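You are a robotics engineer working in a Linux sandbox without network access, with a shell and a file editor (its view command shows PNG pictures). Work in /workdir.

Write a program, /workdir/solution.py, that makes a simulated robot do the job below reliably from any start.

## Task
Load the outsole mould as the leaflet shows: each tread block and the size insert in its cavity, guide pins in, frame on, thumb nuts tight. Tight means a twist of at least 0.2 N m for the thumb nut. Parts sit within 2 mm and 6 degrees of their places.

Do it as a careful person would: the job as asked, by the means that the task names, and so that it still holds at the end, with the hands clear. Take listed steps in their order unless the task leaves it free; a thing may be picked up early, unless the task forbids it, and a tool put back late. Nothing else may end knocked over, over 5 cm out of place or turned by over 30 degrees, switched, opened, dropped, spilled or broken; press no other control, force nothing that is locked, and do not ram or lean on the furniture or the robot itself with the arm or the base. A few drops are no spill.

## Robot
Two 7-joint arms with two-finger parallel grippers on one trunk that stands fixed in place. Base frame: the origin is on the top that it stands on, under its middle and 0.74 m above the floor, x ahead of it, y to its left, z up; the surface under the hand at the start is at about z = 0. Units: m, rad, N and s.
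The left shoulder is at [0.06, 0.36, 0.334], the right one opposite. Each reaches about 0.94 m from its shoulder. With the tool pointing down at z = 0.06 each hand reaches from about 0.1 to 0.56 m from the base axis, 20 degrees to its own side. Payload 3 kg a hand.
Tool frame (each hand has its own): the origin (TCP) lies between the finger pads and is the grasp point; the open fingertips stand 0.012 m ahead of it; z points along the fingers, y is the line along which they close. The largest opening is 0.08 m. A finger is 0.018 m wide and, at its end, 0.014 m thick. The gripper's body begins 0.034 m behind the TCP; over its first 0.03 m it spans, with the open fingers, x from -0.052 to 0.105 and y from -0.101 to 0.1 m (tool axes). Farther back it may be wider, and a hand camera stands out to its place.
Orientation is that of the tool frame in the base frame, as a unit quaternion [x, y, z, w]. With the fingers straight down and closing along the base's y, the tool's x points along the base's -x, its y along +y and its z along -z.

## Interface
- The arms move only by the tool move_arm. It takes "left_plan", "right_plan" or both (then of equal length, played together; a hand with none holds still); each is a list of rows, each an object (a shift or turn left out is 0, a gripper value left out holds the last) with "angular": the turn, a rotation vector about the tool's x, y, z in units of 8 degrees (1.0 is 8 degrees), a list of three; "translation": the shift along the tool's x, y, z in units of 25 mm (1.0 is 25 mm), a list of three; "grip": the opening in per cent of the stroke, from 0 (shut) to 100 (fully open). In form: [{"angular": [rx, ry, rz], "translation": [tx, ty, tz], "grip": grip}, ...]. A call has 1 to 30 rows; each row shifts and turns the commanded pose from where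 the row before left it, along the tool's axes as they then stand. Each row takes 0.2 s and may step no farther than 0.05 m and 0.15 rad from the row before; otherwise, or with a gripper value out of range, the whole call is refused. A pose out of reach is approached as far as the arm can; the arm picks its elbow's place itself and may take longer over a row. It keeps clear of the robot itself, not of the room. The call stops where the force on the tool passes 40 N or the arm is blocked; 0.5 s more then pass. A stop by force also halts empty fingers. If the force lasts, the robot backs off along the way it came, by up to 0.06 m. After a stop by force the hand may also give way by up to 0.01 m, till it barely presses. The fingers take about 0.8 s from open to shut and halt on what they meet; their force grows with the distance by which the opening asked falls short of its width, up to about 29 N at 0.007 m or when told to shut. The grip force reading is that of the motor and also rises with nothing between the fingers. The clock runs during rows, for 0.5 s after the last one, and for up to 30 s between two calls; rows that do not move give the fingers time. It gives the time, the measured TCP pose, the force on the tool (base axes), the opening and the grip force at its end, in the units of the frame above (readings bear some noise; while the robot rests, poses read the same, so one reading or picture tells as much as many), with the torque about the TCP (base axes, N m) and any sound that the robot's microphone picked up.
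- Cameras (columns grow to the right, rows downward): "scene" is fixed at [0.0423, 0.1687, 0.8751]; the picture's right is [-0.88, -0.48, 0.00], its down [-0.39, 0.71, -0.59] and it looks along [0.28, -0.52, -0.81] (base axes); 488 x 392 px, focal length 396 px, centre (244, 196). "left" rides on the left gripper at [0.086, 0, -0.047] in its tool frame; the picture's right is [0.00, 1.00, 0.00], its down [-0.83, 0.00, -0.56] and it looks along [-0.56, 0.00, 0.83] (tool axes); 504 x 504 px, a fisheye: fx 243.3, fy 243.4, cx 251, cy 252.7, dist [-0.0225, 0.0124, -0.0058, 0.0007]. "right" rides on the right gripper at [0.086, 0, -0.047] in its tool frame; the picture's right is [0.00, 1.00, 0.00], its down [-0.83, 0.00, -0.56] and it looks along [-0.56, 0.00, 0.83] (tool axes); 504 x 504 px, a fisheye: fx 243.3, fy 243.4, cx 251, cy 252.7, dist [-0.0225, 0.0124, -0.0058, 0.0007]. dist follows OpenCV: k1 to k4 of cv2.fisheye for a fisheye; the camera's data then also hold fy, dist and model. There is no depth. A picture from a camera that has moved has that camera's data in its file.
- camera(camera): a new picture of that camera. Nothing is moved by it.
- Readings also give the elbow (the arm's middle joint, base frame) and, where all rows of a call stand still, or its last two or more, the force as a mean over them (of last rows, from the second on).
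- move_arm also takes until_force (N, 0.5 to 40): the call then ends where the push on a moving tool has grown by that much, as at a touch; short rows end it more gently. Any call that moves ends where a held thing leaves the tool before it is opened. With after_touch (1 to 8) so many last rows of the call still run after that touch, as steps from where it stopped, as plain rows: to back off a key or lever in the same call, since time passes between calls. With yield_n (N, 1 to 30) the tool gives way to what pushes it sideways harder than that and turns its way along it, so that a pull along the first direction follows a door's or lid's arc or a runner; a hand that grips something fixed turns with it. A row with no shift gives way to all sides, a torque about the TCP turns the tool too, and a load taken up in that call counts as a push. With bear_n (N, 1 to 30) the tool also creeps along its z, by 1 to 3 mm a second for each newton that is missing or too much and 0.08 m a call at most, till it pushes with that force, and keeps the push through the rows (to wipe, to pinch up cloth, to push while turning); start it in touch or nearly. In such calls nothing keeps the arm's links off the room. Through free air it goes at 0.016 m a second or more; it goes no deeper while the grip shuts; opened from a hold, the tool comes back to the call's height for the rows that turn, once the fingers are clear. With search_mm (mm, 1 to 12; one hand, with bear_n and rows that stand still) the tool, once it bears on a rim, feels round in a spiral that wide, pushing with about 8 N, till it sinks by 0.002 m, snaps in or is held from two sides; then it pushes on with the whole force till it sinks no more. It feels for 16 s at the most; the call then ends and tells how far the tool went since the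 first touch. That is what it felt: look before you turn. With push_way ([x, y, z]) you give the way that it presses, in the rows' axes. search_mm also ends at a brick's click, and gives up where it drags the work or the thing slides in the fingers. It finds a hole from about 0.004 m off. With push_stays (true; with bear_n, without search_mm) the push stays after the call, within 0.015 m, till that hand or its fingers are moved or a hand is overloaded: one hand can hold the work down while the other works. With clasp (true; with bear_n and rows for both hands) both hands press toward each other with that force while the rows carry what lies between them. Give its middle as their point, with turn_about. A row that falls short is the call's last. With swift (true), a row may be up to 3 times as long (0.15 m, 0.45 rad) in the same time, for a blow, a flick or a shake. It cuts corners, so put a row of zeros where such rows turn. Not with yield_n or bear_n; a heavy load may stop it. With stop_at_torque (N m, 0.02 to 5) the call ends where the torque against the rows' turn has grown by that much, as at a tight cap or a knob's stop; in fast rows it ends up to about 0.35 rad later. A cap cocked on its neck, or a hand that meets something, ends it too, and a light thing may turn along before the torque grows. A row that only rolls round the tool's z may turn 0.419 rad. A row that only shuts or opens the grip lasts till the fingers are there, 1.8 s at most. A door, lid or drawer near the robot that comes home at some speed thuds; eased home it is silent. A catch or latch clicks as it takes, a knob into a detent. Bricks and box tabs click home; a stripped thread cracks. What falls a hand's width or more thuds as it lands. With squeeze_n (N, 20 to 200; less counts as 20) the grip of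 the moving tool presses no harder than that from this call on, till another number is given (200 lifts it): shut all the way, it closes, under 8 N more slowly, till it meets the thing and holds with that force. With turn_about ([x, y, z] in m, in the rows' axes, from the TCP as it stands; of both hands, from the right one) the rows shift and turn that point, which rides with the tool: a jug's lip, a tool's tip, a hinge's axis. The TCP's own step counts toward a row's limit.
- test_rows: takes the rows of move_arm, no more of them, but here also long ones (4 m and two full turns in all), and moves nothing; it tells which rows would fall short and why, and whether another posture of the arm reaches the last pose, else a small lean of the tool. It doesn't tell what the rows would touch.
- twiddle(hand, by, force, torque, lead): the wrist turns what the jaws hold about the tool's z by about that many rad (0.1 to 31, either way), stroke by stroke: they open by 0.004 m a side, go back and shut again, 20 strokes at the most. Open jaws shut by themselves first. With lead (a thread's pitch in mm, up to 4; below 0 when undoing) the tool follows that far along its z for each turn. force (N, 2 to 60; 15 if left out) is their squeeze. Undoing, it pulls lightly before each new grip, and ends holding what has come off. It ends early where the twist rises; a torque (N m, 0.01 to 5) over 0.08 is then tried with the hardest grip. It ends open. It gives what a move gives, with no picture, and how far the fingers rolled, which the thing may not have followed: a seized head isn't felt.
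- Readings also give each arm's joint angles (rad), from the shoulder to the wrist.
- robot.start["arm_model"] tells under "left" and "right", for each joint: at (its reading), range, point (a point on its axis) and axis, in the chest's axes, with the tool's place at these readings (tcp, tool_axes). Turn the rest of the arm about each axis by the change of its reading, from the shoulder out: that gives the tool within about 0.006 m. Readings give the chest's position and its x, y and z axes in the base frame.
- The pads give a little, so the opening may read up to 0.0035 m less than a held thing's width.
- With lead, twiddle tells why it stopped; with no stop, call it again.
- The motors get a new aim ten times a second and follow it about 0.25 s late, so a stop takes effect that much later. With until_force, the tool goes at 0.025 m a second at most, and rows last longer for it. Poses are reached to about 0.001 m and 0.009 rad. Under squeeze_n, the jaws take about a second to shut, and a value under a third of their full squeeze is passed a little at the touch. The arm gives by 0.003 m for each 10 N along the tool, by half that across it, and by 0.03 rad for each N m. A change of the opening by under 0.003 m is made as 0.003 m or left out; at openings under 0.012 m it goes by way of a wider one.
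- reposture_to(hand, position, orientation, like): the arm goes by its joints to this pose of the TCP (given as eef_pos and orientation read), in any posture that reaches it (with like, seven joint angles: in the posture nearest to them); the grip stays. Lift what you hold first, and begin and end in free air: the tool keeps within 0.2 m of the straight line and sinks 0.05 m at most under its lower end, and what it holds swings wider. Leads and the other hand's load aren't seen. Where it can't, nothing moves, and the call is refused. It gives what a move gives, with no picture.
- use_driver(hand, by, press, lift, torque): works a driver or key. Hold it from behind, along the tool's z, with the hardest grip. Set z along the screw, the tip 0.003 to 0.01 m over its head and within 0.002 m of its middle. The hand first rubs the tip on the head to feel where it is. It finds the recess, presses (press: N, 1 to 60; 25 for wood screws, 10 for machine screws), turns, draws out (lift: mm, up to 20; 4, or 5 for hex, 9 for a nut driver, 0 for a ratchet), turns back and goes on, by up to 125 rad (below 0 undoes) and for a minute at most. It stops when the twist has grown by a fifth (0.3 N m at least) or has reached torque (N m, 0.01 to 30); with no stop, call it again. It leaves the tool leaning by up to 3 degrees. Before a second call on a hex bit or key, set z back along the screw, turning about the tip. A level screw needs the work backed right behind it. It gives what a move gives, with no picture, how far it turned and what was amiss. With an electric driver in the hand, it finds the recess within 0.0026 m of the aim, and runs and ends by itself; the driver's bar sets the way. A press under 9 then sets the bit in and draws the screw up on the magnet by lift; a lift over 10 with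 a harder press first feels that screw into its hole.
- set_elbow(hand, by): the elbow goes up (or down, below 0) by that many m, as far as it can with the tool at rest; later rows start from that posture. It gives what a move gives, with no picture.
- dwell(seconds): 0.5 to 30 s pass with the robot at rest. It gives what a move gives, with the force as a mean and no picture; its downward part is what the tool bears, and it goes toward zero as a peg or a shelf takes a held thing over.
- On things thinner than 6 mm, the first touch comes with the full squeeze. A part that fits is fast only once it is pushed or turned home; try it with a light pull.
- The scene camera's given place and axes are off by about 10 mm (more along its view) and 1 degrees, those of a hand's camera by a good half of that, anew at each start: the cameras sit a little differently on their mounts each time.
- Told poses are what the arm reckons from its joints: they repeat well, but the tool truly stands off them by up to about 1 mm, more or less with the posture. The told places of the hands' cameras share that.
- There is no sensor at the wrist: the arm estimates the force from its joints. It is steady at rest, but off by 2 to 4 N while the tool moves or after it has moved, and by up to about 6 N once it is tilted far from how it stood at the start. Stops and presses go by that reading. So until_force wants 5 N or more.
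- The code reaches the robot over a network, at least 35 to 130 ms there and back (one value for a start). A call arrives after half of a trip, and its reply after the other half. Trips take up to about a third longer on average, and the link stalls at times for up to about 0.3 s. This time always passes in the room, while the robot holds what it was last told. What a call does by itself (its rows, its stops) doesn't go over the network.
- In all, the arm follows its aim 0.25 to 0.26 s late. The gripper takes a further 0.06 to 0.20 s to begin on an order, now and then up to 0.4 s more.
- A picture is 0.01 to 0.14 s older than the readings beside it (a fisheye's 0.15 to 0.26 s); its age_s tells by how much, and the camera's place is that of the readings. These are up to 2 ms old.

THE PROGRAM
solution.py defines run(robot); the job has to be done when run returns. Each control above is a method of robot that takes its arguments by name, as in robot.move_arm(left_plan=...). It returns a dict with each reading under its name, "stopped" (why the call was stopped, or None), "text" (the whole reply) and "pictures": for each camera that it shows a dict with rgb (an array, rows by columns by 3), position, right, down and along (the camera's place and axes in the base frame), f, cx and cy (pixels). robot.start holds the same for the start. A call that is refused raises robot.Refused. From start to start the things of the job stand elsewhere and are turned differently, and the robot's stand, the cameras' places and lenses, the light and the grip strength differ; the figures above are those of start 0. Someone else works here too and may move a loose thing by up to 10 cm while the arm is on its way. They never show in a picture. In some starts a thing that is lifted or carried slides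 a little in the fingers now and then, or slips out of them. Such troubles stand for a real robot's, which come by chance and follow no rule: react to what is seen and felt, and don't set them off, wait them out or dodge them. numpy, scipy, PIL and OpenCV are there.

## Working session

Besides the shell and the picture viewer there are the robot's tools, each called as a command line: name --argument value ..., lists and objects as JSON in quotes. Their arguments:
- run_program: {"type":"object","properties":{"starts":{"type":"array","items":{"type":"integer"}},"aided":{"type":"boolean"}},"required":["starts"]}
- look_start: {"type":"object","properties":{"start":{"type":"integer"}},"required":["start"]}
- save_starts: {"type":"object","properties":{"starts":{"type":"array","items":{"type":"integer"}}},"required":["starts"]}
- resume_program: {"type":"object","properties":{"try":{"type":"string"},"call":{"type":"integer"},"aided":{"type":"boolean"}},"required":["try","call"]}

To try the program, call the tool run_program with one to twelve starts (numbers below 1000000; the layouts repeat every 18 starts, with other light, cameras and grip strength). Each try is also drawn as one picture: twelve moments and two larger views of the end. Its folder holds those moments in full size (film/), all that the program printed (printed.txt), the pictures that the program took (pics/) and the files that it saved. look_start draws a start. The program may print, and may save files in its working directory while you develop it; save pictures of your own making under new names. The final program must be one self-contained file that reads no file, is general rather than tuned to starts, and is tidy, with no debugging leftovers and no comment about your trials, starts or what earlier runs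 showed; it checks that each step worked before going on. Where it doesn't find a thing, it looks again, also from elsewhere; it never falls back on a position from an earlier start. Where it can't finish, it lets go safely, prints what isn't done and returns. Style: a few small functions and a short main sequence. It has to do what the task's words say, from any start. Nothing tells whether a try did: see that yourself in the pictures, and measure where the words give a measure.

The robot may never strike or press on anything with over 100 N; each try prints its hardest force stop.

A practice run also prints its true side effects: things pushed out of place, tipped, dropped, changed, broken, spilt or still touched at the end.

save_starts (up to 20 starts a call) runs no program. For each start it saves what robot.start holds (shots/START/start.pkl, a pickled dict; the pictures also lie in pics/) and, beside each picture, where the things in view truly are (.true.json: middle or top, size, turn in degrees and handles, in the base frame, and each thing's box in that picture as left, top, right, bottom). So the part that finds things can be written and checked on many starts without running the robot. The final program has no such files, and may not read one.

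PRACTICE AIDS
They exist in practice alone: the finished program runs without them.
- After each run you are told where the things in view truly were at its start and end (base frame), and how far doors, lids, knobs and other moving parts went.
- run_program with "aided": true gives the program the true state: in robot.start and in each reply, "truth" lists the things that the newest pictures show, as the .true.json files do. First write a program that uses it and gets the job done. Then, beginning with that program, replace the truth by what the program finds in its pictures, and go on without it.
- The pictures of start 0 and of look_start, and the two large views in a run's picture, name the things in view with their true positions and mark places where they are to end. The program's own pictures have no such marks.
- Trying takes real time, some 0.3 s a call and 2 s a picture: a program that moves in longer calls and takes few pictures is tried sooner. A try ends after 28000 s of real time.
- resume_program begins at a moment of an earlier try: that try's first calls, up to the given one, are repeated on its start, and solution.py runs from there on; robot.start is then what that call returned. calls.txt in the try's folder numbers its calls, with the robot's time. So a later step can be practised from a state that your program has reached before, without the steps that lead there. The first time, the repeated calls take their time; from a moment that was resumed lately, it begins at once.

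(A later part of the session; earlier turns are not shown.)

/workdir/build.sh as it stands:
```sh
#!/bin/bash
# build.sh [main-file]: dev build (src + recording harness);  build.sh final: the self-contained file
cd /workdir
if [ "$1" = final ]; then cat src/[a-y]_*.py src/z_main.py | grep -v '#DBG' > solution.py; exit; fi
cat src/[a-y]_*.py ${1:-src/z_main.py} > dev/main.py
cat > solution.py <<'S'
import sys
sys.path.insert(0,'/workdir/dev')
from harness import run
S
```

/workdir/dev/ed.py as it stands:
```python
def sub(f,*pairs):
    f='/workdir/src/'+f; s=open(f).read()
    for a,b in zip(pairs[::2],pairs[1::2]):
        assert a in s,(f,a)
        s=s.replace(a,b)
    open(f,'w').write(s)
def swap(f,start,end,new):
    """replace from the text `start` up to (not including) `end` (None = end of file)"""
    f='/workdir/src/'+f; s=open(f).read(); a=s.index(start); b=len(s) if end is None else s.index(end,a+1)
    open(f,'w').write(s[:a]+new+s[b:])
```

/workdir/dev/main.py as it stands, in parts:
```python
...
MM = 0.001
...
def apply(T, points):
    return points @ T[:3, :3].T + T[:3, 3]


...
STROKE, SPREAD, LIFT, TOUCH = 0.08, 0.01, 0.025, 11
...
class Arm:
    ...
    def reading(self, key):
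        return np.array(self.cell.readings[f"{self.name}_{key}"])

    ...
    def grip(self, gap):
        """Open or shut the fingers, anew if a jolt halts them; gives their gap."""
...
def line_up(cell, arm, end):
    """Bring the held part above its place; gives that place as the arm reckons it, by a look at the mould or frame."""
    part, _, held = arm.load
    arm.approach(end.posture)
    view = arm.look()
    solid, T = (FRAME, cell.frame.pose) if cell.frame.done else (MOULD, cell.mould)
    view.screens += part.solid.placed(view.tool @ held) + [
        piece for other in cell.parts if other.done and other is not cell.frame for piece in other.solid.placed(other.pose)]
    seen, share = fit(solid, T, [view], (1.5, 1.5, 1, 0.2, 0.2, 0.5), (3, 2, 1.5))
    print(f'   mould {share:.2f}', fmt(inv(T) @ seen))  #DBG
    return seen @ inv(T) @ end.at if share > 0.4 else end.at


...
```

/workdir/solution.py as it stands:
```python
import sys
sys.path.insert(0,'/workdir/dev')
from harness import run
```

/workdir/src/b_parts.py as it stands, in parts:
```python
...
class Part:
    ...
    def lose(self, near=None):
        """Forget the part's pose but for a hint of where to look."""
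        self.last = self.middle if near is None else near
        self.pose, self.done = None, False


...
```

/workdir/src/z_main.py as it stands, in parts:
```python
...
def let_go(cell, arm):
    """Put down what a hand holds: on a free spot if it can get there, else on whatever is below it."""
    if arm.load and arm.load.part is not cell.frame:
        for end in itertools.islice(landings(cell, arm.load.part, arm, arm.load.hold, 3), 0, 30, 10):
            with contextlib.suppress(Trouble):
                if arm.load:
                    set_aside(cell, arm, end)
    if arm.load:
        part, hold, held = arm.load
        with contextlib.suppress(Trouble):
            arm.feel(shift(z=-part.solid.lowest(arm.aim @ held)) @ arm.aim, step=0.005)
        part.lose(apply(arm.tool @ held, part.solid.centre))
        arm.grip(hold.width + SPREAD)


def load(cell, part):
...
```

```bash
cd /workdir/dev && python - <<'E'
from ed import *
sub('z_main.py','''        part.lose(apply(arm.tool @ held, part.solid.centre))
        arm.grip(hold.width + SPREAD)
''','''        part.lose(apply(arm.tool @ held, part.solid.centre))
    if arm.load or arm.gap > 3 * MM and arm.reading("grasp_force") > 8:
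        arm.grip(arm.gap + SPREAD)
''','part, hold, held = arm.load\n        with contextlib','part, _, held = arm.load\n        with contextlib')
E
cd /workdir && ./build.sh
```

```text
(no output)
```

run_program --starts '[3,6,15,5,11,12]' --aided true

```text
start 3: the program ran to its end; ended at 1162 s after 598 calls; force stops 0; side effects: none; picture: runs/026_start3/film.png
truly, at the start (base frame, m): orange tread block middle [0.223, -0.336, 0.01], turned 74.0 degrees; black tread block middle [0.382, -0.385, 0.01], turned -30.0 degrees; grey tread block middle [0.038, -0.126, 0.01], turned 64.0 degrees; grey tread block middle [0.583, -0.388, 0.01], turned -84.0 degrees; black tread block middle [0.129, -0.128, 0.01], turned -106.0 degrees; black tread block middle [0.383, 0.187, 0.01], turned -22.0 degrees; orange tread block middle [0.531, 0.289, 0.01], turned -13.0 degrees; grey tread block middle [0.134, -0.239, 0.01], turned 31.0 degrees; black tread block middle [0.118, 0.063, 0.01], turned -108.0 degrees; black tread block middle [0.294, 0.158, 0.01], turned 159.0 degrees; orange tread block middle [0.622, -0.305, 0.01], turned -176.0 degrees; brass size insert middle [0.211, 0.184, 0.008], turned 13.0 degrees; blue mould frame middle [0.413, -0.048, 0.016], turned -91.0 degrees; guide pin middle [0.468, 0.242, 0.027], turned 90.0 degrees; guide pin middle [0.468, -0.342, 0.027], turned 90.0 degrees; thumb nut middle [0.157, 0.205, 0.009], turned 169.0 degrees
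truly, at the end (base frame, m): orange tread block middle [0.25, -0.164, 0.024], turned -90.0 degrees; black tread block middle [0.224, -0.133, 0.024], turned -90.0 degrees; grey tread block middle [0.267, -0.132, 0.024], turned -90.0 degrees; grey tread block middle [0.223, -0.098, 0.024], turned -90.0 degrees; black tread block middle [0.268, -0.099, 0.024], turned -90.0 degrees; black tread block middle [0.225, -0.06, 0.024], turned -90.0 degrees; orange tread block middle [0.263, -0.061, 0.024], turned -90.0 degrees; grey tread block middle [0.228, 0.02, 0.024], turned -90.0 degrees; black tread block middle [0.261, 0.019, 0.024], turned -90.0 degrees; black tread block middle [0.227, 0.056, 0.024], turned -90.0 degrees; orange tread block middle [0.261, 0.058, 0.024], turned -90.0 degrees; brass size insert middle [0.242, -0.02, 0.022], turned -90.0 degrees; blue mould frame middle [0.246, -0.05, 0.024], turned -90.0 degrees; guide pin middle [0.296, 0.08, 0.026], turned -130.0 degrees; guide pin middle [0.195, -0.185, 0.026], turned 30.0 degrees; thumb nut middle [0.301, -0.045, 0.037], turned -90.0 degrees
end call 594 t 1153
Not done: nothing
 real 1566 s, in calls 1456 s

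start 6: the program ran to its end; ended at 1054 s after 573 calls; force stops 2, the hardest at 40 N; side effects: none; picture: runs/026_start6/film.png
truly, at the start (base frame, m): orange tread block middle [0.14, -0.155, 0.01], turned -48.0 degrees; black tread block middle [0.3, -0.269, 0.01], turned 18.0 degrees; grey tread block middle [0.384, -0.359, 0.01], turned -33.0 degrees; grey tread block middle [0.133, -0.252, 0.01], turned -176.0 degrees; black tread block middle [0.206, 0.199, 0.01], turned 140.0 degrees; black tread block middle [0.328, 0.194, 0.01], turned -94.0 degrees; orange tread block middle [0.086, -0.008, 0.01], turned -16.0 degrees; grey tread block middle [0.2, -0.272, 0.01], turned 46.0 degrees; black tread block middle [0.202, 0.279, 0.01], turned -76.0 degrees; black tread block middle [0.62, 0.214, 0.01], turned 42.0 degrees; orange tread block middle [0.031, -0.24, 0.01], turned -41.0 degrees; brass size insert middle [0.131, 0.056, 0.008], turned 114.0 degrees; blue mould frame middle [0.418, -0.05, 0.016], turned -90.0 degrees; guide pin middle [0.468, 0.242, 0.027], turned 90.0 degrees; guide pin middle [0.468, -0.342, 0.027], turned 90.0 degrees; thumb nut middle [0.238, 0.194, 0.009], turned 173.0 degrees
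truly, at the end (base frame, m): orange tread block middle [0.25, -0.164, 0.024], turned -90.0 degrees; black tread block middle [0.224, -0.134, 0.024], turned -90.0 degrees; grey tread block middle [0.267, -0.133, 0.024], turned -90.0 degrees; grey tread block middle [0.223, -0.098, 0.024], turned -90.0 degrees; black tread block middle [0.267, -0.099, 0.024], turned -90.0 degrees; black tread block middle [0.224, -0.06, 0.024], turned -91.0 degrees; orange tread block middle [0.264, -0.061, 0.024], turned -90.0 degrees; grey tread block middle [0.228, 0.019, 0.024], turned -90.0 degrees; black tread block middle [0.261, 0.019, 0.024], turned -90.0 degrees; black tread block middle [0.227, 0.057, 0.024], turned -90.0 degrees; orange tread block middle [0.261, 0.058, 0.024], turned -90.0 degrees; brass size insert middle [0.242, -0.02, 0.022], turned -90.0 degrees; blue mould frame middle [0.245, -0.051, 0.024], turned -90.0 degrees; guide pin middle [0.296, 0.08, 0.026], turned -131.0 degrees; guide pin middle [0.195, -0.185, 0.026], turned 30.0 degrees; thumb nut middle [0.189, -0.005, 0.037], turned -109.0 degrees
end call 569 t 1045
Not done: nothing
 real 1466 s, in calls 1311 s

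start 15: the program ran to its end; ended at 634 s after 324 calls; force stops 1, the hardest at 40 N; side effects: none; picture: runs/026_start15/film.png
truly, at the start (base frame, m): orange tread block middle [0.482, -0.555, 0.01], turned -98.0 degrees; black tread block middle [0.133, -0.533, 0.01], turned 2.0 degrees; grey tread block middle [0.129, -0.46, 0.01], turned 18.0 degrees; grey tread block middle [0.288, -0.474, 0.01], turned -158.0 degrees; black tread block middle [0.154, -0.235, 0.01], turned 137.0 degrees; black tread block middle [0.303, 0.031, 0.01], turned 23.0 degrees; orange tread block middle [0.063, 0.129, 0.01], turned -10.0 degrees; grey tread block middle [0.388, -0.542, 0.01], turned 16.0 degrees; black tread block middle [0.182, 0.085, 0.01], turned -96.0 degrees; black tread block middle [0.404, -0.002, 0.01], turned -166.0 degrees; orange tread block middle [0.335, -0.408, 0.01], turned 1.0 degrees; brass size insert middle [0.056, -0.141, 0.008], turned 45.0 degrees; blue mould frame middle [0.412, -0.202, 0.016], turned -90.0 degrees; guide pin middle [0.468, 0.092, 0.027], turned 90.0 degrees; guide pin middle [0.468, -0.492, 0.027], turned 90.0 degrees; thumb nut middle [0.275, 0.098, 0.009], turned 141.0 degrees
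truly, at the end (base frame, m): orange tread block middle [0.482, -0.555, 0.01], turned -98.0 degrees; black tread block middle [0.244, -0.44, 0.01], turned 80.0 degrees; grey tread block middle [0.267, -0.282, 0.024], turned -91.0 degrees; grey tread block middle [0.224, -0.248, 0.024], turned -90.0 degrees; black tread block middle [0.268, -0.249, 0.024], turned -91.0 degrees; black tread block middle [0.224, -0.21, 0.024], turned -90.0 degrees; orange tread block middle [0.264, -0.211, 0.024], turned -90.0 degrees; grey tread block middle [0.229, -0.13, 0.024], turned -90.0 degrees; black tread block middle [0.26, -0.13, 0.024], turned -90.0 degrees; black tread block middle [0.227, -0.093, 0.024], turned -91.0 degrees; orange tread block middle [0.26, -0.092, 0.024], turned -90.0 degrees; brass size insert middle [0.242, -0.17, 0.022], turned -90.0 degrees; blue mould frame middle [0.412, -0.202, 0.016], turned -90.0 degrees; guide pin middle [0.468, -0.492, 0.027], turned 90.0 degrees; thumb nut middle [0.275, 0.098, 0.009], turned 141.0 degrees; thumb nut middle [0.277, -0.51, 0.009], turned 120.0 degrees
end call 318 t 622
Not done: near front block, toe block, heel guide pin, toe guide pin, frame, far thumb nut, near thumb nut
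 real 1039 s, in calls 686 s

start 5: the program ran to its end; ended at 1192 s after 578 calls; force stops 1, the hardest at 40 N; side effects: none; picture: runs/026_start5/film.png
truly, at the start (base frame, m): orange tread block middle [0.385, -0.407, 0.01], turned 63.0 degrees; black tread block middle [0.266, -0.252, 0.01], turned 74.0 degrees; grey tread block middle [0.09, -0.02, 0.01], turned 160.0 degrees; grey tread block middle [0.083, -0.094, 0.01], turned 47.0 degrees; black tread block middle [0.041, 0.18, 0.01], turned 20.0 degrees; black tread block middle [0.306, 0.184, 0.01], turned -63.0 degrees; orange tread block middle [0.191, 0.189, 0.01], turned 6.0 degrees; grey tread block middle [0.36, -0.311, 0.01], turned 150.0 degrees; black tread block middle [0.156, 0.267, 0.01], turned -100.0 degrees; black tread block middle [0.386, 0.169, 0.01], turned 67.0 degrees; orange tread block middle [0.164, -0.265, 0.01], turned 167.0 degrees; brass size insert middle [0.333, 0.274, 0.008], turned 63.0 degrees; blue mould frame middle [0.405, -0.045, 0.016], turned -89.0 degrees; guide pin middle [0.468, 0.242, 0.027], turned 90.0 degrees; guide pin middle [0.468, -0.342, 0.027], turned 90.0 degrees; thumb nut middle [0.276, 0.182, 0.012], turned -63.0 degrees
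truly, at the end (base frame, m): orange tread block middle [0.25, -0.164, 0.024], turned -90.0 degrees; black tread block middle [0.225, -0.133, 0.024], turned -90.0 degrees; grey tread block middle [0.267, -0.132, 0.024], turned -90.0 degrees; grey tread block middle [0.223, -0.098, 0.024], turned -90.0 degrees; black tread block middle [0.268, -0.099, 0.024], turned -90.0 degrees; black tread block middle [0.224, -0.06, 0.024], turned -90.0 degrees; orange tread block middle [0.263, -0.061, 0.024], turned -90.0 degrees; grey tread block middle [0.228, 0.02, 0.024], turned -90.0 degrees; black tread block middle [0.261, 0.019, 0.024], turned -90.0 degrees; black tread block middle [0.227, 0.056, 0.024], turned -90.0 degrees; orange tread block middle [0.26, 0.058, 0.024], turned -90.0 degrees; brass size insert middle [0.242, -0.02, 0.022], turned -90.0 degrees; blue mould frame middle [0.246, -0.05, 0.024], turned -90.0 degrees; guide pin middle [0.296, 0.08, 0.026], turned -133.0 degrees; guide pin middle [0.195, -0.185, 0.026], turned -50.0 degrees; thumb nut middle [0.189, -0.005, 0.037], turned -13.0 degrees
end call 574 t 1182
Not done: nothing
 real 1594 s, in calls 1491 s

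start 11: the program ran to its end; ended at 1506 s after 805 calls; force stops 0; side effects: none; picture: runs/026_start11/film.png
truly, at the start (base frame, m): orange tread block middle [0.399, -0.566, 0.01], turned -151.0 degrees; black tread block middle [0.389, -0.679, 0.01], turned 118.0 degrees; grey tread block middle [0.031, -0.576, 0.01], turned 179.0 degrees; grey tread block middle [0.169, -0.564, 0.01], turned -98.0 degrees; black tread block middle [0.211, -0.059, 0.01], turned -12.0 degrees; black tread block middle [0.207, -0.142, 0.01], turned -112.0 degrees; orange tread block middle [0.086, -0.227, 0.01], turned 13.0 degrees; grey tread block middle [0.219, -0.654, 0.01], turned -48.0 degrees; black tread block middle [0.292, -0.041, 0.01], turned -116.0 degrees; orange tread block middle [0.288, -0.587, 0.01], turned -79.0 degrees; brass size insert middle [0.564, -0.06, 0.008], turned 17.0 degrees; blue mould frame middle [0.418, -0.35, 0.016], turned -90.0 degrees; guide pin middle [0.468, -0.058, 0.027], turned 90.0 degrees; guide pin middle [0.468, -0.642, 0.027], turned 90.0 degrees; thumb nut middle [0.227, -0.245, 0.027], turned 42.0 degrees; thumb nut middle [0.191, -0.526, 0.009], turned -157.0 degrees
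truly, at the end (base frame, m): orange tread block middle [0.251, -0.463, 0.024], turned -90.0 degrees; black tread block middle [0.225, -0.433, 0.024], turned -90.0 degrees; grey tread block middle [0.268, -0.432, 0.024], turned -90.0 degrees; grey tread block middle [0.224, -0.397, 0.024], turned -90.0 degrees; black tread block middle [0.267, -0.399, 0.024], turned -90.0 degrees; black tread block middle [0.224, -0.36, 0.024], turned -90.0 degrees; orange tread block middle [0.264, -0.361, 0.024], turned -90.0 degrees; grey tread block middle [0.228, -0.28, 0.024], turned -91.0 degrees; black tread block middle [0.261, -0.281, 0.024], turned -90.0 degrees; black tread block middle [0.228, -0.243, 0.024], turned -90.0 degrees; orange tread block middle [0.261, -0.242, 0.024], turned -90.0 degrees; brass size insert middle [0.242, -0.32, 0.022], turned -90.0 degrees; blue mould frame middle [0.245, -0.35, 0.024], turned -90.0 degrees; guide pin middle [0.296, -0.22, 0.026], turned 9.0 degrees; guide pin middle [0.195, -0.485, 0.026], turned 133.0 degrees; thumb nut middle [0.301, -0.345, 0.037], turned 172.0 degrees
end call 802 t 1496
Not done: near thumb nut
 real 1925 s, in calls 1735 s

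start 12: the program ran to its end; ended at 1636 s after 613 calls; force stops 0; side effects: none; picture: runs/026_start12/film.png
truly, at the start (base frame, m): orange tread block middle [0.629, -0.624, 0.01], turned 51.0 degrees; black tread block middle [0.325, -0.609, 0.01], turned -145.0 degrees; grey tread block middle [0.093, -0.509, 0.01], turned -20.0 degrees; grey tread block middle [0.095, -0.595, 0.01], turned 171.0 degrees; black tread block middle [0.301, -0.112, 0.01], turned 66.0 degrees; black tread block middle [0.399, -0.056, 0.01], turned 80.0 degrees; orange tread block middle [0.273, 0.007, 0.01], turned -44.0 degrees; grey tread block middle [0.257, -0.603, 0.01], turned -85.0 degrees; black tread block middle [0.103, 0.042, 0.01], turned -111.0 degrees; black tread block middle [0.528, -0.038, 0.01], turned -84.0 degrees; orange tread block middle [0.185, -0.545, 0.01], turned -92.0 degrees; brass size insert middle [0.059, -0.158, 0.008], turned -25.0 degrees; blue mould frame middle [0.418, -0.3, 0.016], turned -90.0 degrees; guide pin middle [0.468, -0.008, 0.027], turned 90.0 degrees; guide pin middle [0.468, -0.592, 0.027], turned 90.0 degrees; thumb nut middle [0.419, -0.241, 0.009], turned -120.0 degrees
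truly, at the end (base frame, m): orange tread block middle [0.629, -0.624, 0.01], turned 51.0 degrees; black tread block middle [0.325, -0.609, 0.01], turned -145.0 degrees; grey tread block middle [0.093, -0.509, 0.01], turned -20.0 degrees; grey tread block middle [0.413, -0.286, 0.009], turned -22.0 degrees; black tread block middle [0.268, -0.349, 0.024], turned -90.0 degrees; black tread block middle [0.224, -0.309, 0.024], turned -90.0 degrees; orange tread block middle [0.263, -0.311, 0.024], turned -90.0 degrees; grey tread block middle [0.229, -0.23, 0.024], turned -90.0 degrees; black tread block middle [0.261, -0.231, 0.024], turned -90.0 degrees; black tread block middle [0.227, -0.193, 0.024], turned -90.0 degrees; orange tread block middle [0.26, -0.192, 0.024], turned -90.0 degrees; brass size insert middle [0.242, -0.27, 0.022], turned -90.0 degrees; blue mould frame middle [0.418, -0.3, 0.016], turned -90.0 degrees; guide pin middle [0.468, -0.008, 0.027], turned 90.0 degrees; guide pin middle [0.469, -0.592, 0.027], turned 84.0 degrees; thumb nut middle [0.419, -0.241, 0.009], turned -120.0 degrees
end call 609 t 1600
Not done: near ball block, far front block, near front block, toe block, heel guide pin, toe guide pin, frame, far thumb nut, near thumb nut
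 real 2870 s, in calls 1488 s
```

```bash
cd /workdir/runs && echo ---15 && grep -n -A200 '^far front block call' 026_start15/log.txt | cut -c1-190 | head -70
```

```text
---15
103:far front block call 255 t 448
104-   relay far front block right tilt 52 52 slant 0 0 width 15 2.7 1.4 0.5 
105-   confirm far front block 0.86 [0.9 -0.5 0.1 | 0.0 0.0 0.1] TRUE [-1.   0.4 -0.1] yaw -0 tilt 0
106-   grip 13.2 of 14.8 [-0.1 -0.2 0.4 | 0.2 -0.1 -0.2]
107:far front block call 269 t 483
108-   relay far front block left tilt 38 38 slant 0 0 width 10 1.5 0.9 0.5 
109-   confirm far front block 0.86 [-0.8 0.4 0.0 | 0.0 0.0 -1.3] TRUE [ 0.1 -0.1 -0. ] yaw 0 tilt 0
110-   grip 9.0 of 10.0 [-0.3 0.0 -0.4 | 0.3 0.1 -0.1]
111:far front block call 284 t 511
112-   direct far front block left tilt 0 0 slant 0 0 width 10 0.0 0.7 0.8 
113-   confirm far front block 0.71 [-0.4 -0.3 -0.2 | 0.0 -0.1 -0.1] TRUE [ 0.5 -0.9  0.2] yaw 0 tilt 0
114-   grip 9.2 of 10.0 [-0.2 0.1 0.5 | 0.1 -0.2 0.2]
115-   mould 0.76 [-0.1 -0.2 1.0 | -0.1 -0.1 0.0]
116-   down -1.4 [0.6 -0.2 -1.4 | -0.0 -0.3 0.1] [-0.9 -0.3  2.1] TRUE [ 0.3  0.  -1. ] yaw -1 tilt 0
117-   height -1.1 tilt 0 [-0.4  1.7  4.6] TRUE [ 0.3  0.  -1. ] yaw -1 tilt 0
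118-near front block call 301 t 537
119-   relay near front block right tilt 20 20 slant 0 0 width 70 2.3 2.0 1.5 
120-near front block: the right arm finds no way
121-near front block call 304 t 567
122-   relay near front block right tilt 20 20 slant 0 0 width 70 3.0 1.5 1.4 
123-near front block: the right arm finds no way
124-near front block call 304 t 567
125-   relay near front block right tilt 20 20 slant 0 0 width 70 3.0 1.5 1.4 
126-near front block: the right arm finds no way
127-near front block call 304 t 567
128-   relay near front block right tilt 20 20 slant 0 0 width 70 3.0 1.5 1.4 
129-near front block: the right arm finds no way
130-near front block call 304 t 567
131-   relay near front block right tilt 20 20 slant 0 0 width 70 3.0 1.5 1.4 
132-near front block: the right arm finds no way
133-near front block call 304 t 567
134-   relay near front block right tilt 20 20 slant 0 0 width 70 3.0 1.5 1.4 
135-near front block: the right arm finds no way
136-near front block call 304 t 567
137-   relay near front block right tilt 20 20 slant 0 0 width 70 3.0 1.5 1.4 
138-near front block: the right arm finds no way
139-near front block call 304 t 567
140-   relay near front block right tilt 20 20 slant 0 0 width 70 3.0 1.5 1.4 
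141-near front block: the right arm finds no way
142-near front block call 304 t 567
143-   relay near front block right tilt 20 20 slant 0 0 width 70 3.0 1.5 1.4 
144-near front block: the right arm finds no way
145-near front block call 304 t 567
146-   relay near front block right tilt 20 20 slant 0 0 width 70 3.0 1.5 1.4 
147-near front block: the right arm finds no way
148-near front block call 304 t 567
149-   relay near front block right tilt 20 20 slant 0 0 width 70 3.0 1.5 1.4 
150-near front block: the right arm finds no way
151-near front block call 304 t 567
152-   relay near front block right tilt 20 20 slant 0 0 width 70 3.0 1.5 1.4 
153-near front block: the right arm finds no way
154-near front block call 304 t 567
155-   relay near front block right tilt 20 20 slant 0 0 width 70 3.0 1.5 1.4 
156-near front block: the right arm finds no way
157-near front block call 304 t 567
158-   relay near front block right tilt 20 20 slant 0 0 width 70 3.0 1.5 1.4 
159-   confirm near front block 0.85 [0.8 -0.3 -0.3 | -0.0 0.0 -0.1] TRUE [-0.5 -0.3  0.3] yaw -0 tilt 0
160-   grip 15.2 of 16.8 [0.3 -0.4 0.6 | -0.2 0.0 -0.3]
161-Stopped: the near front block could not be loaded.
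162-end call 318 t 622
163-Not done: near front block, toe block, heel guide pin, toe guide pin, frame, far thumb nut, near thumb nut
```

```bash
cd /workdir/runs && echo ---11 && grep -A200 '^far thumb nut call' 026_start11/log.txt | grep -v stroke | cut -c1-190 | head -90; grep -c SLIP 026_*/log.txt
```

```text
---11
far thumb nut call 572 t 978
   direct far thumb nut left tilt 12 12 slant 0 0 width 26 0.5 0.4 1.5 150
   confirm far thumb nut 0.73 [1.7 -0.1 -0.0 | -0.0 0.0 -0.0] TRUE [ 1.2 -0.2  0. ] yaw -93 tilt 0
   grip 26.1 of 26.2 [-0.1 -0.5 0.4 | -0.0 -0.0 -0.1]
   mould 0.87 [0.7 -0.1 0.8 | -0.1 0.0 -0.5]
   down [-0.0 0.9 8.1 | -0.0 -0.1 0.3] [3.5 1.9 2.9] TRUE [-0.   1.6  7.3] yaw -114 tilt 0
   pull 0.0 [-0.5  5.  -6.4] TRUE [-0.   1.6  6.3] yaw 96 tilt 0
   height -0.6 tilt 12 [0.8 1.7 3.5] TRUE [-0.   1.6 -0.7] yaw -128 tilt 0
near thumb nut call 660 t 1218
near thumb nut: it is out of reach
near thumb nut call 660 t 1218
   examined near thumb nut 0.57 slant 177 [175.6 -53.    8.4] 3 True TRUE none
near thumb nut: it is out of reach
near thumb nut call 673 t 1239
   examined near thumb nut 0.62 slant 178 [175.5 -54.    8.7] 3 True TRUE none
near thumb nut: it is out of reach
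near thumb nut call 683 t 1260
   examined near thumb nut 0.58 slant 176 [175.7 -53.8   8.5] 3 True TRUE none
near thumb nut: it is out of reach
near thumb nut call 693 t 1282
   examined near thumb nut 0.62 slant 176 [176.  -53.8   8.6] 3 True TRUE none
near thumb nut: it is out of reach
near thumb nut call 703 t 1303
   examined near thumb nut 0.59 slant 177 [175.7 -53.3   8.1] 3 True TRUE none
near thumb nut: it is out of reach
near thumb nut call 713 t 1324
   examined near thumb nut 0.62 slant 178 [175.5 -53.9   8.2] 3 True TRUE none
near thumb nut: it is out of reach
near thumb nut call 723 t 1343
   examined near thumb nut 0.65 slant 176 [175.7 -54.5   8.7] 3 True TRUE none
near thumb nut: it is out of reach
near thumb nut call 733 t 1363
   examined near thumb nut 0.59 slant 180 [175.3 -54.1   8.1] 3 True TRUE none
near thumb nut: it is out of reach
near thumb nut call 743 t 1383
   examined near thumb nut 0.54 slant 15 [176.2 -52.5   6.3] 3 True TRUE none
   direct near thumb nut right tilt 39 48 slant 15 0 width 26 1.9 0.8 1.8 75
   confirm near thumb nut 0.57 [0.6 0.8 -0.3 | 0.0 0.0 -0.0] TRUE none
   grip 0.0 of 26.2 [2.0 0.8 -1.7 | -0.4 0.2 0.1]
near thumb nut: it is not between the fingers
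near thumb nut call 760 t 1416
   examined near thumb nut 0.62 slant 179 [175.5 -54.2   8.4] 3 True TRUE none
near thumb nut: it is out of reach
near thumb nut call 771 t 1433
   examined near thumb nut 0.69 slant 179 [176.4 -54.1   8.8] 3 True TRUE none
near thumb nut: it is out of reach
near thumb nut call 781 t 1454
   examined near thumb nut 0.64 slant 179 [175.5 -54.2   8.4] 3 True TRUE none
near thumb nut: it is out of reach
near thumb nut call 792 t 1476
   examined near thumb nut 0.64 slant 179 [175.8 -53.9   8.6] 3 True TRUE none
near thumb nut: it is out of reach
Stopped: the near thumb nut could not be loaded.
end call 802 t 1496
Not done: near thumb nut
026_start11/log.txt:0
026_start12/log.txt:1
026_start15/log.txt:0
026_start3/log.txt:0
026_start5/log.txt:0
026_start6/log.txt:0
```

```bash
cd /workdir/runs && echo ---12 && grep -A200 '^near ball block call' 026_start12/log.txt | cut -c1-170 | head -90
```

```text
---12
near ball block call 255 t 442
   direct near ball block right tilt 38 38 slant 0 0 width 16 1.8 0.5 1.4 
   confirm near ball block 0.77 [-0.8 0.6 -0.2 | -0.0 -0.0 -0.0] TRUE [-1.1  0.2  0.2] yaw -0 tilt 0
   grip 15.1 of 16.0 [0.4 0.2 -0.1 | -0.2 -0.0 -0.0]
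   REFUSED 268 reposture_to it found no way there; nothing moved
   REFUSED 269 reposture_to it found no way there; nothing moved
   REFUSED 271 reposture_to it found no way there; nothing moved
   REFUSED 272 reposture_to it found no way there; nothing moved
near ball block: the right arm finds no way
   REFUSED 273 reposture_to it found no way there; nothing moved
   REFUSED 274 reposture_to it found no way there; nothing moved
   REFUSED 275 reposture_to it found no way there; nothing moved
   REFUSED 276 reposture_to it found no way there; nothing moved
near ball block call 280 t 473
   direct near ball block right tilt 38 38 slant 0 0 width 16 1.8 0.8 1.6 
   confirm near ball block 0.80 [-1.5 -0.7 -0.2 | 0.0 0.0 -0.2] TRUE [-0.4  0.7  0.1] yaw 0 tilt 0
   grip 15.1 of 16.0 [-0.1 0.4 -0.2 | 0.2 0.2 0.1]
   SLIP at [120.  35. 136.] call 290
near ball block: it slipped out of the right hand
near ball block call 290 t 490
   examined near ball block 0.44 slant 160 [  2.5 166.5  10.3] 3 True TRUE [6.1 2.3 5.7] yaw -69 tilt 0
   examined near ball block 0.30 slant 145 [ 68.  181.   31.1] 3 False TRUE none
   examined near ball block 0.34 slant 145 [ 67.9 161.3  32.4] 3 False TRUE none
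   examined near ball block 0.33 slant 126 [100.6 170.9  12.5] 3 True TRUE none
   examined near ball block 0.30 slant 146 [-161.9  -31.9   11.9] 2 False TRUE none
   examined near ball block 0.35 slant 90 [-124.7  -82.9   10. ] 1 True TRUE none
   examined near ball block 0.54 slant 143 [452.3 416.9  11.9] 1 True TRUE none
   relay near ball block right tilt 25 60 slant 143 58 width 37 -0.1 1.0 1.3 
   confirm near ball block 0.13 [-5.4 -0.6 1.0 | 0.7 -1.0 -0.6] TRUE none
near ball block: it is not where it was seen
near ball block call 347 t 654
   examined near ball block 0.21 slant 35 [378.4 359.3   4.5] 3 True TRUE none
   examined near ball block 0.21 slant 33 [388.2 270.9   9. ] 3 True TRUE none
   examined near ball block 0.27 slant 145 [-159.7   26.    10.5] 2 False TRUE none
   examined near ball block 0.26 slant 144 [-158.5  -40.     9.2] 2 False TRUE none
   examined near ball block 0.44 slant 147 [-152.3   28.3   12. ] 1 False TRUE none
   examined near ball block 0.44 slant 144 [-156.5   26.2    8.2] 1 False TRUE none
   examined near ball block 0.42 slant 144 [-156.9   28.4    8.3] 1 False TRUE none
   examined near ball block 0.39 slant 144 [-157.2   28.1    8.4] 1 False TRUE none
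   examined near ball block 0.35 slant 178 [401.9 100.5   1.4] 2 True TRUE none
   examined near ball block 0.49 slant 121 [ 383.9 -138.9    5.8] 1 True TRUE none
near ball block: it is out of reach
near ball block call 411 t 844
   examined near ball block 0.24 slant 109 [ 387.6 -200.1    2.9] 3 True TRUE none
   examined near ball block 0.45 slant 72 [ 385.5 -121.2   32.4] 3 False TRUE none
   examined near ball block 0.33 slant 109 [362.5 -72.3  39.4] 3 False TRUE none
   examined near ball block 0.35 slant 180 [401.7 100.3  -1. ] 2 True TRUE none
   examined near ball block 0.31 slant 179 [401.7 102.4  -1. ] 2 True TRUE none
   examined near ball block 0.41 slant 123 [-393.7  110.4   21.5] 3 False TRUE none
   examined near ball block 0.29 slant 112 [-410.6  220.7    9.5] 3 False TRUE none
   examined near ball block 0.33 slant 88 [-209.3  273.7   29.9] 3 False TRUE none
   examined near ball block 0.46 slant 144 [-159.4  184.5   -0.5] 3 True TRUE none
   examined near ball block 0.40 slant 70 [-110.5 -115.1    0.6] 3 False TRUE [-0.2 11.8 12.4] yaw -168 tilt 90
   examined near ball block 0.31 slant 68 [-380.2   88.1   35.4] 3 False TRUE none
   examined near ball block 0.22 slant 51 [-264.6 -174.7   33.5] 3 False TRUE none
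   examined near ball block 0.41 slant 90 [-385.6   66.2   30.9] 3 False TRUE none
   REFUSED 492 reposture_to it found no way there; nothing moved
   examined near ball block 0.28 slant 108 [-116.1 -112.8   19.1] 3 False TRUE [-2.4  6.2 -6.1] yaw 40 tilt 90
   examined near ball block 0.34 slant 178 [ 95.5 -25.8  36.5] 3 False TRUE none
   examined near ball block 0.32 slant 179 [117.8 -45.6  34.6] 3 False TRUE none
   examined near ball block 0.28 slant 125 [-19.6 -17.4   8.8] 3 False TRUE [14.  10.6 13.2] yaw -51 tilt 0
   examined near ball block 0.45 slant 127 [  4.9 268.   38.2] 3 False TRUE none
   examined near ball block 0.48 slant 39 [123.9 269.2  38.8] 3 False TRUE none
   examined near ball block 0.40 slant 71 [ 33.5 263.2  29. ] 3 False TRUE none
   examined near ball block 0.38 slant 71 [-93.2 116.2  14.2] 3 False TRUE none
   examined near ball block 0.45 slant 20 [ 404.8 -154.5   32. ] 3 False TRUE none
   examined near ball block 0.42 slant 128 [ 380.7 -209.8   12.5] 3 True TRUE none
   examined near ball block 0.43 slant 92 [ 401.9 -128.7   35.5] 3 False TRUE none
   examined near ball block 0.37 slant 93 [400.6  68.5  14.4] 3 True TRUE none
   examined near ball block 0.29 slant 89 [389.5 114.9   7.5] 3 True TRUE none
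   examined near ball block 0.32 slant 86 [389.2 361.6  10.7] 3 True TRUE none
   examined near ball block 0.28 slant 164 [412.8 108.2   6.1] 3 True TRUE none
   examined near ball block 0.19 slant 92 [392.2 280.9  10.5] 3 True TRUE none
near ball block: it is not to be seen
near ball block call 523 t 1252
   examined near ball block 0.31 slant 178 [401.7 101.7  -1.4] 2 True TRUE none
   examined near ball block 0.38 slant 90 [-405.5  221.9   13.8] 3 False TRUE none
   examined near ball block 0.33 slant 144 [-444.9  225.4   36.6] 3 False TRUE none
   examined near ball block 0.50 slant 128 [-145.5  271.6   37. ] 3 False TRUE none
   examined near ball block 0.43 slant 52 [-145.6  238.2    4.5] 3 True TRUE none
   examined near ball block 0.33 slant 90 [-114.5 -118.5    5.4] 3 False TRUE [3.2 7.8 7.6] yaw -158 tilt 90
   examined near ball block 0.50 slant 34 [-392.    92.6   38.3] 3 False TRUE none
   examined near ball block 0.46 slant 35 [-391.5   90.3   39.2] 3 False TRUE none
   examined near ball block 0.44 slant 146 [-385.4   28.8   15.5] 3 True TRUE none
   examined near ball block 0.45 slant 147 [-386.7  -23.3   15.1] 3 True TRUE none
   examined near ball block 0.27 slant 54 [-124.1 -109.9   16.9] 3 False TRUE [-5.3 -1.8 -3.9] yaw -172 tilt 90
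   examined near ball block 0.30 slant 178 [ 89.8 -24.1  37.1] 3 False TRUE none
   examined near ball block 0.34 slant 179 [118.6 -46.9  34.4] 3 False TRUE none
   examined near ball block 0.48 slant 91 [-25.8 -13.8   1. ] 3 False TRUE [10.4  4.4 21. ] yaw 179 tilt 0
   examined near ball block 0.44 slant 89 [ -2.6 266.1  31. ] 3 False TRUE none
```

```bash
cd /workdir/dev && cat pic.py rv.py calls.py && python calls.py 026_start12 260 304 150 | cut -c1-260
```

```text
import sys; sys.path.insert(0,'/workdir/dev')
import harness,numpy as np,cv2,os
from cam import *
d=sys.argv[1]; st,calls=harness.load('/workdir/runs/'+d); ims=[]
for a in sys.argv[2:]:
    a=a.split(':'); im=list(calls[int(a[0])-1][2]['pictures'].values())[0]['rgb']
    if len(a)>1:
        x,y,s=map(int,a[1].split(',')); im=cv2.resize(im[max(y-s//2,0):y+s//2,max(x-s//2,0):x+s//2],(504,504),interpolation=cv2.INTER_CUBIC)
    ims.append((255*(im/255.)**0.8).astype(np.uint8))
if os.path.exists('/workdir/v/a.png'): os.remove('/workdir/v/a.png')
save('a',tile([ims[i:i+3] for i in range(0,len(ims),3)]))
from ba import *
import harness
def run_views(d,only=None):
    """call number -> View (with final mounts), and the last state"""
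    d='/workdir/runs/'+d; st,calls=harness.load(d); states=pickle.load(open(d+'/states.pkl','rb')); s=states[min(states)]
    r=harness.Replay.__new__(harness.Replay); r.start,r.calls,r.n,r.upto,r.truth,r.clock=st,calls,0,10**9,None,0
    cell=Cell(r); harness.restore(cell,s); views={}
    for i,(n,k,o) in enumerate(calls,1):
        if isinstance(o,str): continue
        if n=='camera' and k['camera']!='scene':
            if only is not None and i not in only: continue
            arm=cell.arms[k['camera']=='right']; r.n=i-1; views[i]=arm.look(); views[i].arm=arm; views[i].truth=o.get('truth')
        else: cell.readings.update(o)
    return cell,views,states
import sys; sys.path.insert(0,'/workdir/dev')
import harness,numpy as np
np.set_printoptions(precision=1,suppress=True,linewidth=200)
d=sys.argv[1]; a,b=int(sys.argv[2]),int(sys.argv[3]); st,calls=harness.load('/workdir/runs/'+d)
for i,(n,k,o) in enumerate(calls,1):
    if a<=i<=b:
        if isinstance(o,str): print(i,n,'REFUSED',o[:150]); continue
        if n=='camera': print(i,'camera',k['camera']); continue
        h=k.get('hand') or ('left' if 'left_plan' in k else 'right')
        extra=[l for l in o['text'].splitlines() if not l.startswith(('left_','right_','clock','chest','truth'))]
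        print(i,n[:6],h[0],{a:b for a,b in k.items() if a not in('left_plan','right_plan','hand','camera','position','orientation','like')} or '','t%.1f'%o['clock'],np.array(o[h+'_eef_pos'])*1000,'gap %.1f'%(o[h+'_finger_gap']*1000),'F',np.array(o[h+'_force']),'T',np.round(o[h+'_ft_torque'],2).tolist(),' '.join(extra)[:int(sys.argv[4]) if len(sys.argv)>4 else 120])
260 repost r  t451.6 [  91.2 -623.7   90.7] gap 19.8 F [-0.1  0.5 -0.6] T [0.31, 0.27, 0.1] 
261 move_a r  t452.6 [  91.4 -623.6   90.7] gap 25.7 F [-0.2  0.6 -0.7] T [0.3, 0.26, 0.1] right joints allow a turn about the tool's z of: [1.92, -3.665]
262 camera right
263 move_a r  t454.2 [  96.6 -593.8   51.2] gap 25.7 F [-0.8 -0.4 -1. ] T [0.27, 0.18, -0.09] right joints allow a turn about the tool's z of: [2.094, -3.84]
264 move_a r {'until_force': 11} t456.2 [  96.9 -593.9   26.5] gap 25.7 F [-0.5  0.1  0.6] T [-0.04, 0.2, 0.12] right joints allow a turn about the tool's z of: [2.094, -4.363]
265 move_a r  t457.1 [  96.9 -593.8   26.6] gap 15.1 F [-0.6 -0.2  1. ] T [-0.01, 0.22, 0.08] right joints allow a turn about the tool's z of: [2.094, -4.363]
266 move_a r  t458.5 [  91.1 -623.2   91.3] gap 15.1 F [-1.2 -0.4 -1.5] T [0.24, 0.11, 0.14] right joints allow a turn about the tool's z of: [1.92, -3.665]
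267 repost r  t461.7 [ 170.4 -497.1  123.1] gap 15.1 F [ 1.2 -1.  -1.2] T [0.37, 0.29, -0.08] 
268 reposture_to REFUSED it found no way there; nothing moved
269 reposture_to REFUSED it found no way there; nothing moved
270 repost r  t463.7 [ 390.2 -511.   204.3] gap 15.1 F [ 0.3  0.4 -1.8] T [0.24, 0.05, 0.01] 
271 reposture_to REFUSED it found no way there; nothing moved
272 reposture_to REFUSED it found no way there; nothing moved
273 reposture_to REFUSED it found no way there; nothing moved
274 reposture_to REFUSED it found no way there; nothing moved
275 reposture_to REFUSED it found no way there; nothing moved
276 reposture_to REFUSED it found no way there; nothing moved
277 repost r  t468.8 [ 195.4 -561.6   90.4] gap 15.1 F [-0.2 -0.3 -1. ] T [0.21, 0.24, 0.41] 
278 move_a r  t470.0 [ 217.8 -539.5   36.9] gap 15.1 F [ 0.4 -0.7 -1.3] T [0.22, 0.26, 0.23] right joints allow a turn about the tool's z of: [1.92, -4.712]
279 move_a r {'until_force': 11} t471.7 [ 217.6 -539.4   26.6] gap 15.1 F [-1.4 -0.9  0.6] T [0.25, 0.11, 0.27] right joints allow a turn about the tool's z of: [1.92, -4.887]
280 move_a r  t472.7 [ 217.6 -539.3   26.5] gap 26.0 F [-1.4 -0.7  0.3] T [0.25, 0.11, 0.26] right joints allow a turn about the tool's z of: [1.92, -4.887]
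281 move_a r  t474.5 [ 194.8 -560.9   90.9] gap 26.0 F [-2.1  0.6 -0.5] T [0.21, 0.19, -0.12] right joints allow a turn about the tool's z of: [1.745, -3.84]
282 repost r  t475.3 [ 195.  -561.5   91.3] gap 26.0 F [-1.8  0.6  0.1] T [0.22, 0.24, -0.17] 
283 camera right
284 move_a r  t477.0 [ 218.4 -539.7   51.2] gap 26.0 F [-0.8 -0.5  0.4] T [0.22, 0.25, 0.12] right joints allow a turn about the tool's z of: [1.745, -3.84]
285 move_a r {'until_force': 11} t479.0 [ 218.7 -540.4   26.2] gap 26.0 F [ 0.2 -0.9 -1. ] T [0.36, 0.16, 0.18] right joints allow a turn about the tool's z of: [1.92, -4.887]
286 move_a r  t480.1 [ 218.7 -540.5   26.5] gap 15.1 F [-0.3 -1.   0.1] T [0.3, 0.08, 0.2] right joints allow a turn about the tool's z of: [1.92, -4.887]
287 move_a r  t481.3 [ 194.8 -561.4   91.2] gap 15.1 F [-0.8  0.7 -0.9] T [0.29, 0.22, 0.21] right joints allow a turn about the tool's z of: [1.745, -3.84]
288 repost r  t485.9 [ 332.5 -565.2  141. ] gap 15.1 F [-1.2 -1.  -1.5] T [0.23, 0.09, 0.1] 
289 repost r  t489.0 [ 275.  -512.8  258.3] gap 15.1 F [-0.1  1.  -3.3] T [-0.33, 0.31, -0.29] 
290 repost r  t490.4 [ 280.5 -420.2  136.2] gap 0.0 F [-0.1  1.9 -0.9] T [-0.17, -0.01, -0.08] heard: thud stopped (right hand): the held thing left the tool; the commanded pose is now the measured one
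291 repost r  t492.1 [ 378.3 -363.5  153.5] gap 0.0 F [-0.3  0.  -0.6] T [-0.13, -0.12, -0.2] 
292 camera right
293 repost r  t494.6 [ 328.  -392.3  127.4] gap 0.0 F [1.2 1.2 0.2] T [-0.22, 0.18, -0.22] 
294 camera right
295 repost r  t498.2 [ 288.6 -451.8  205.2] gap 0.0 F [ 1.2  0.2 -2. ] T [0.37, 0.29, -0.03] 
296 repost r  t500.5 [ 323.4 -494.2  108.8] gap 0.0 F [-1.2  0.8  0.2] T [0.08, 0.09, 0.01] 
297 camera right
298 repost r  t503.4 [ 378.1 -365.    53.9] gap 0.0 F [0.2 2.1 0.4] T [-0.23, 0.12, -0.27] 
299 camera right
300 repost r  t535.8 [447.3 -33.7 179.3] gap 0.0 F [-0.3 -0.2  0.9] T [0.2, 0.21, 0.18] 
301 camera right
302 repost r  t541.9 [218.   17.1 178.6] gap 0.0 F [-0.2  0.9  0.6] T [-0.03, -0.15, -0.3] 
303 camera right
304 repost r  t545.6 [ 307.5 -126.6   87.5] gap 0.0 F [-0.4 -0.5 -0.3] T [-0.05, 0.04, -0.33] 
```

```bash
cd /workdir/dev && python pic.py 026_start12 292 294 297 299 301 303
```

```text
(no output)
```

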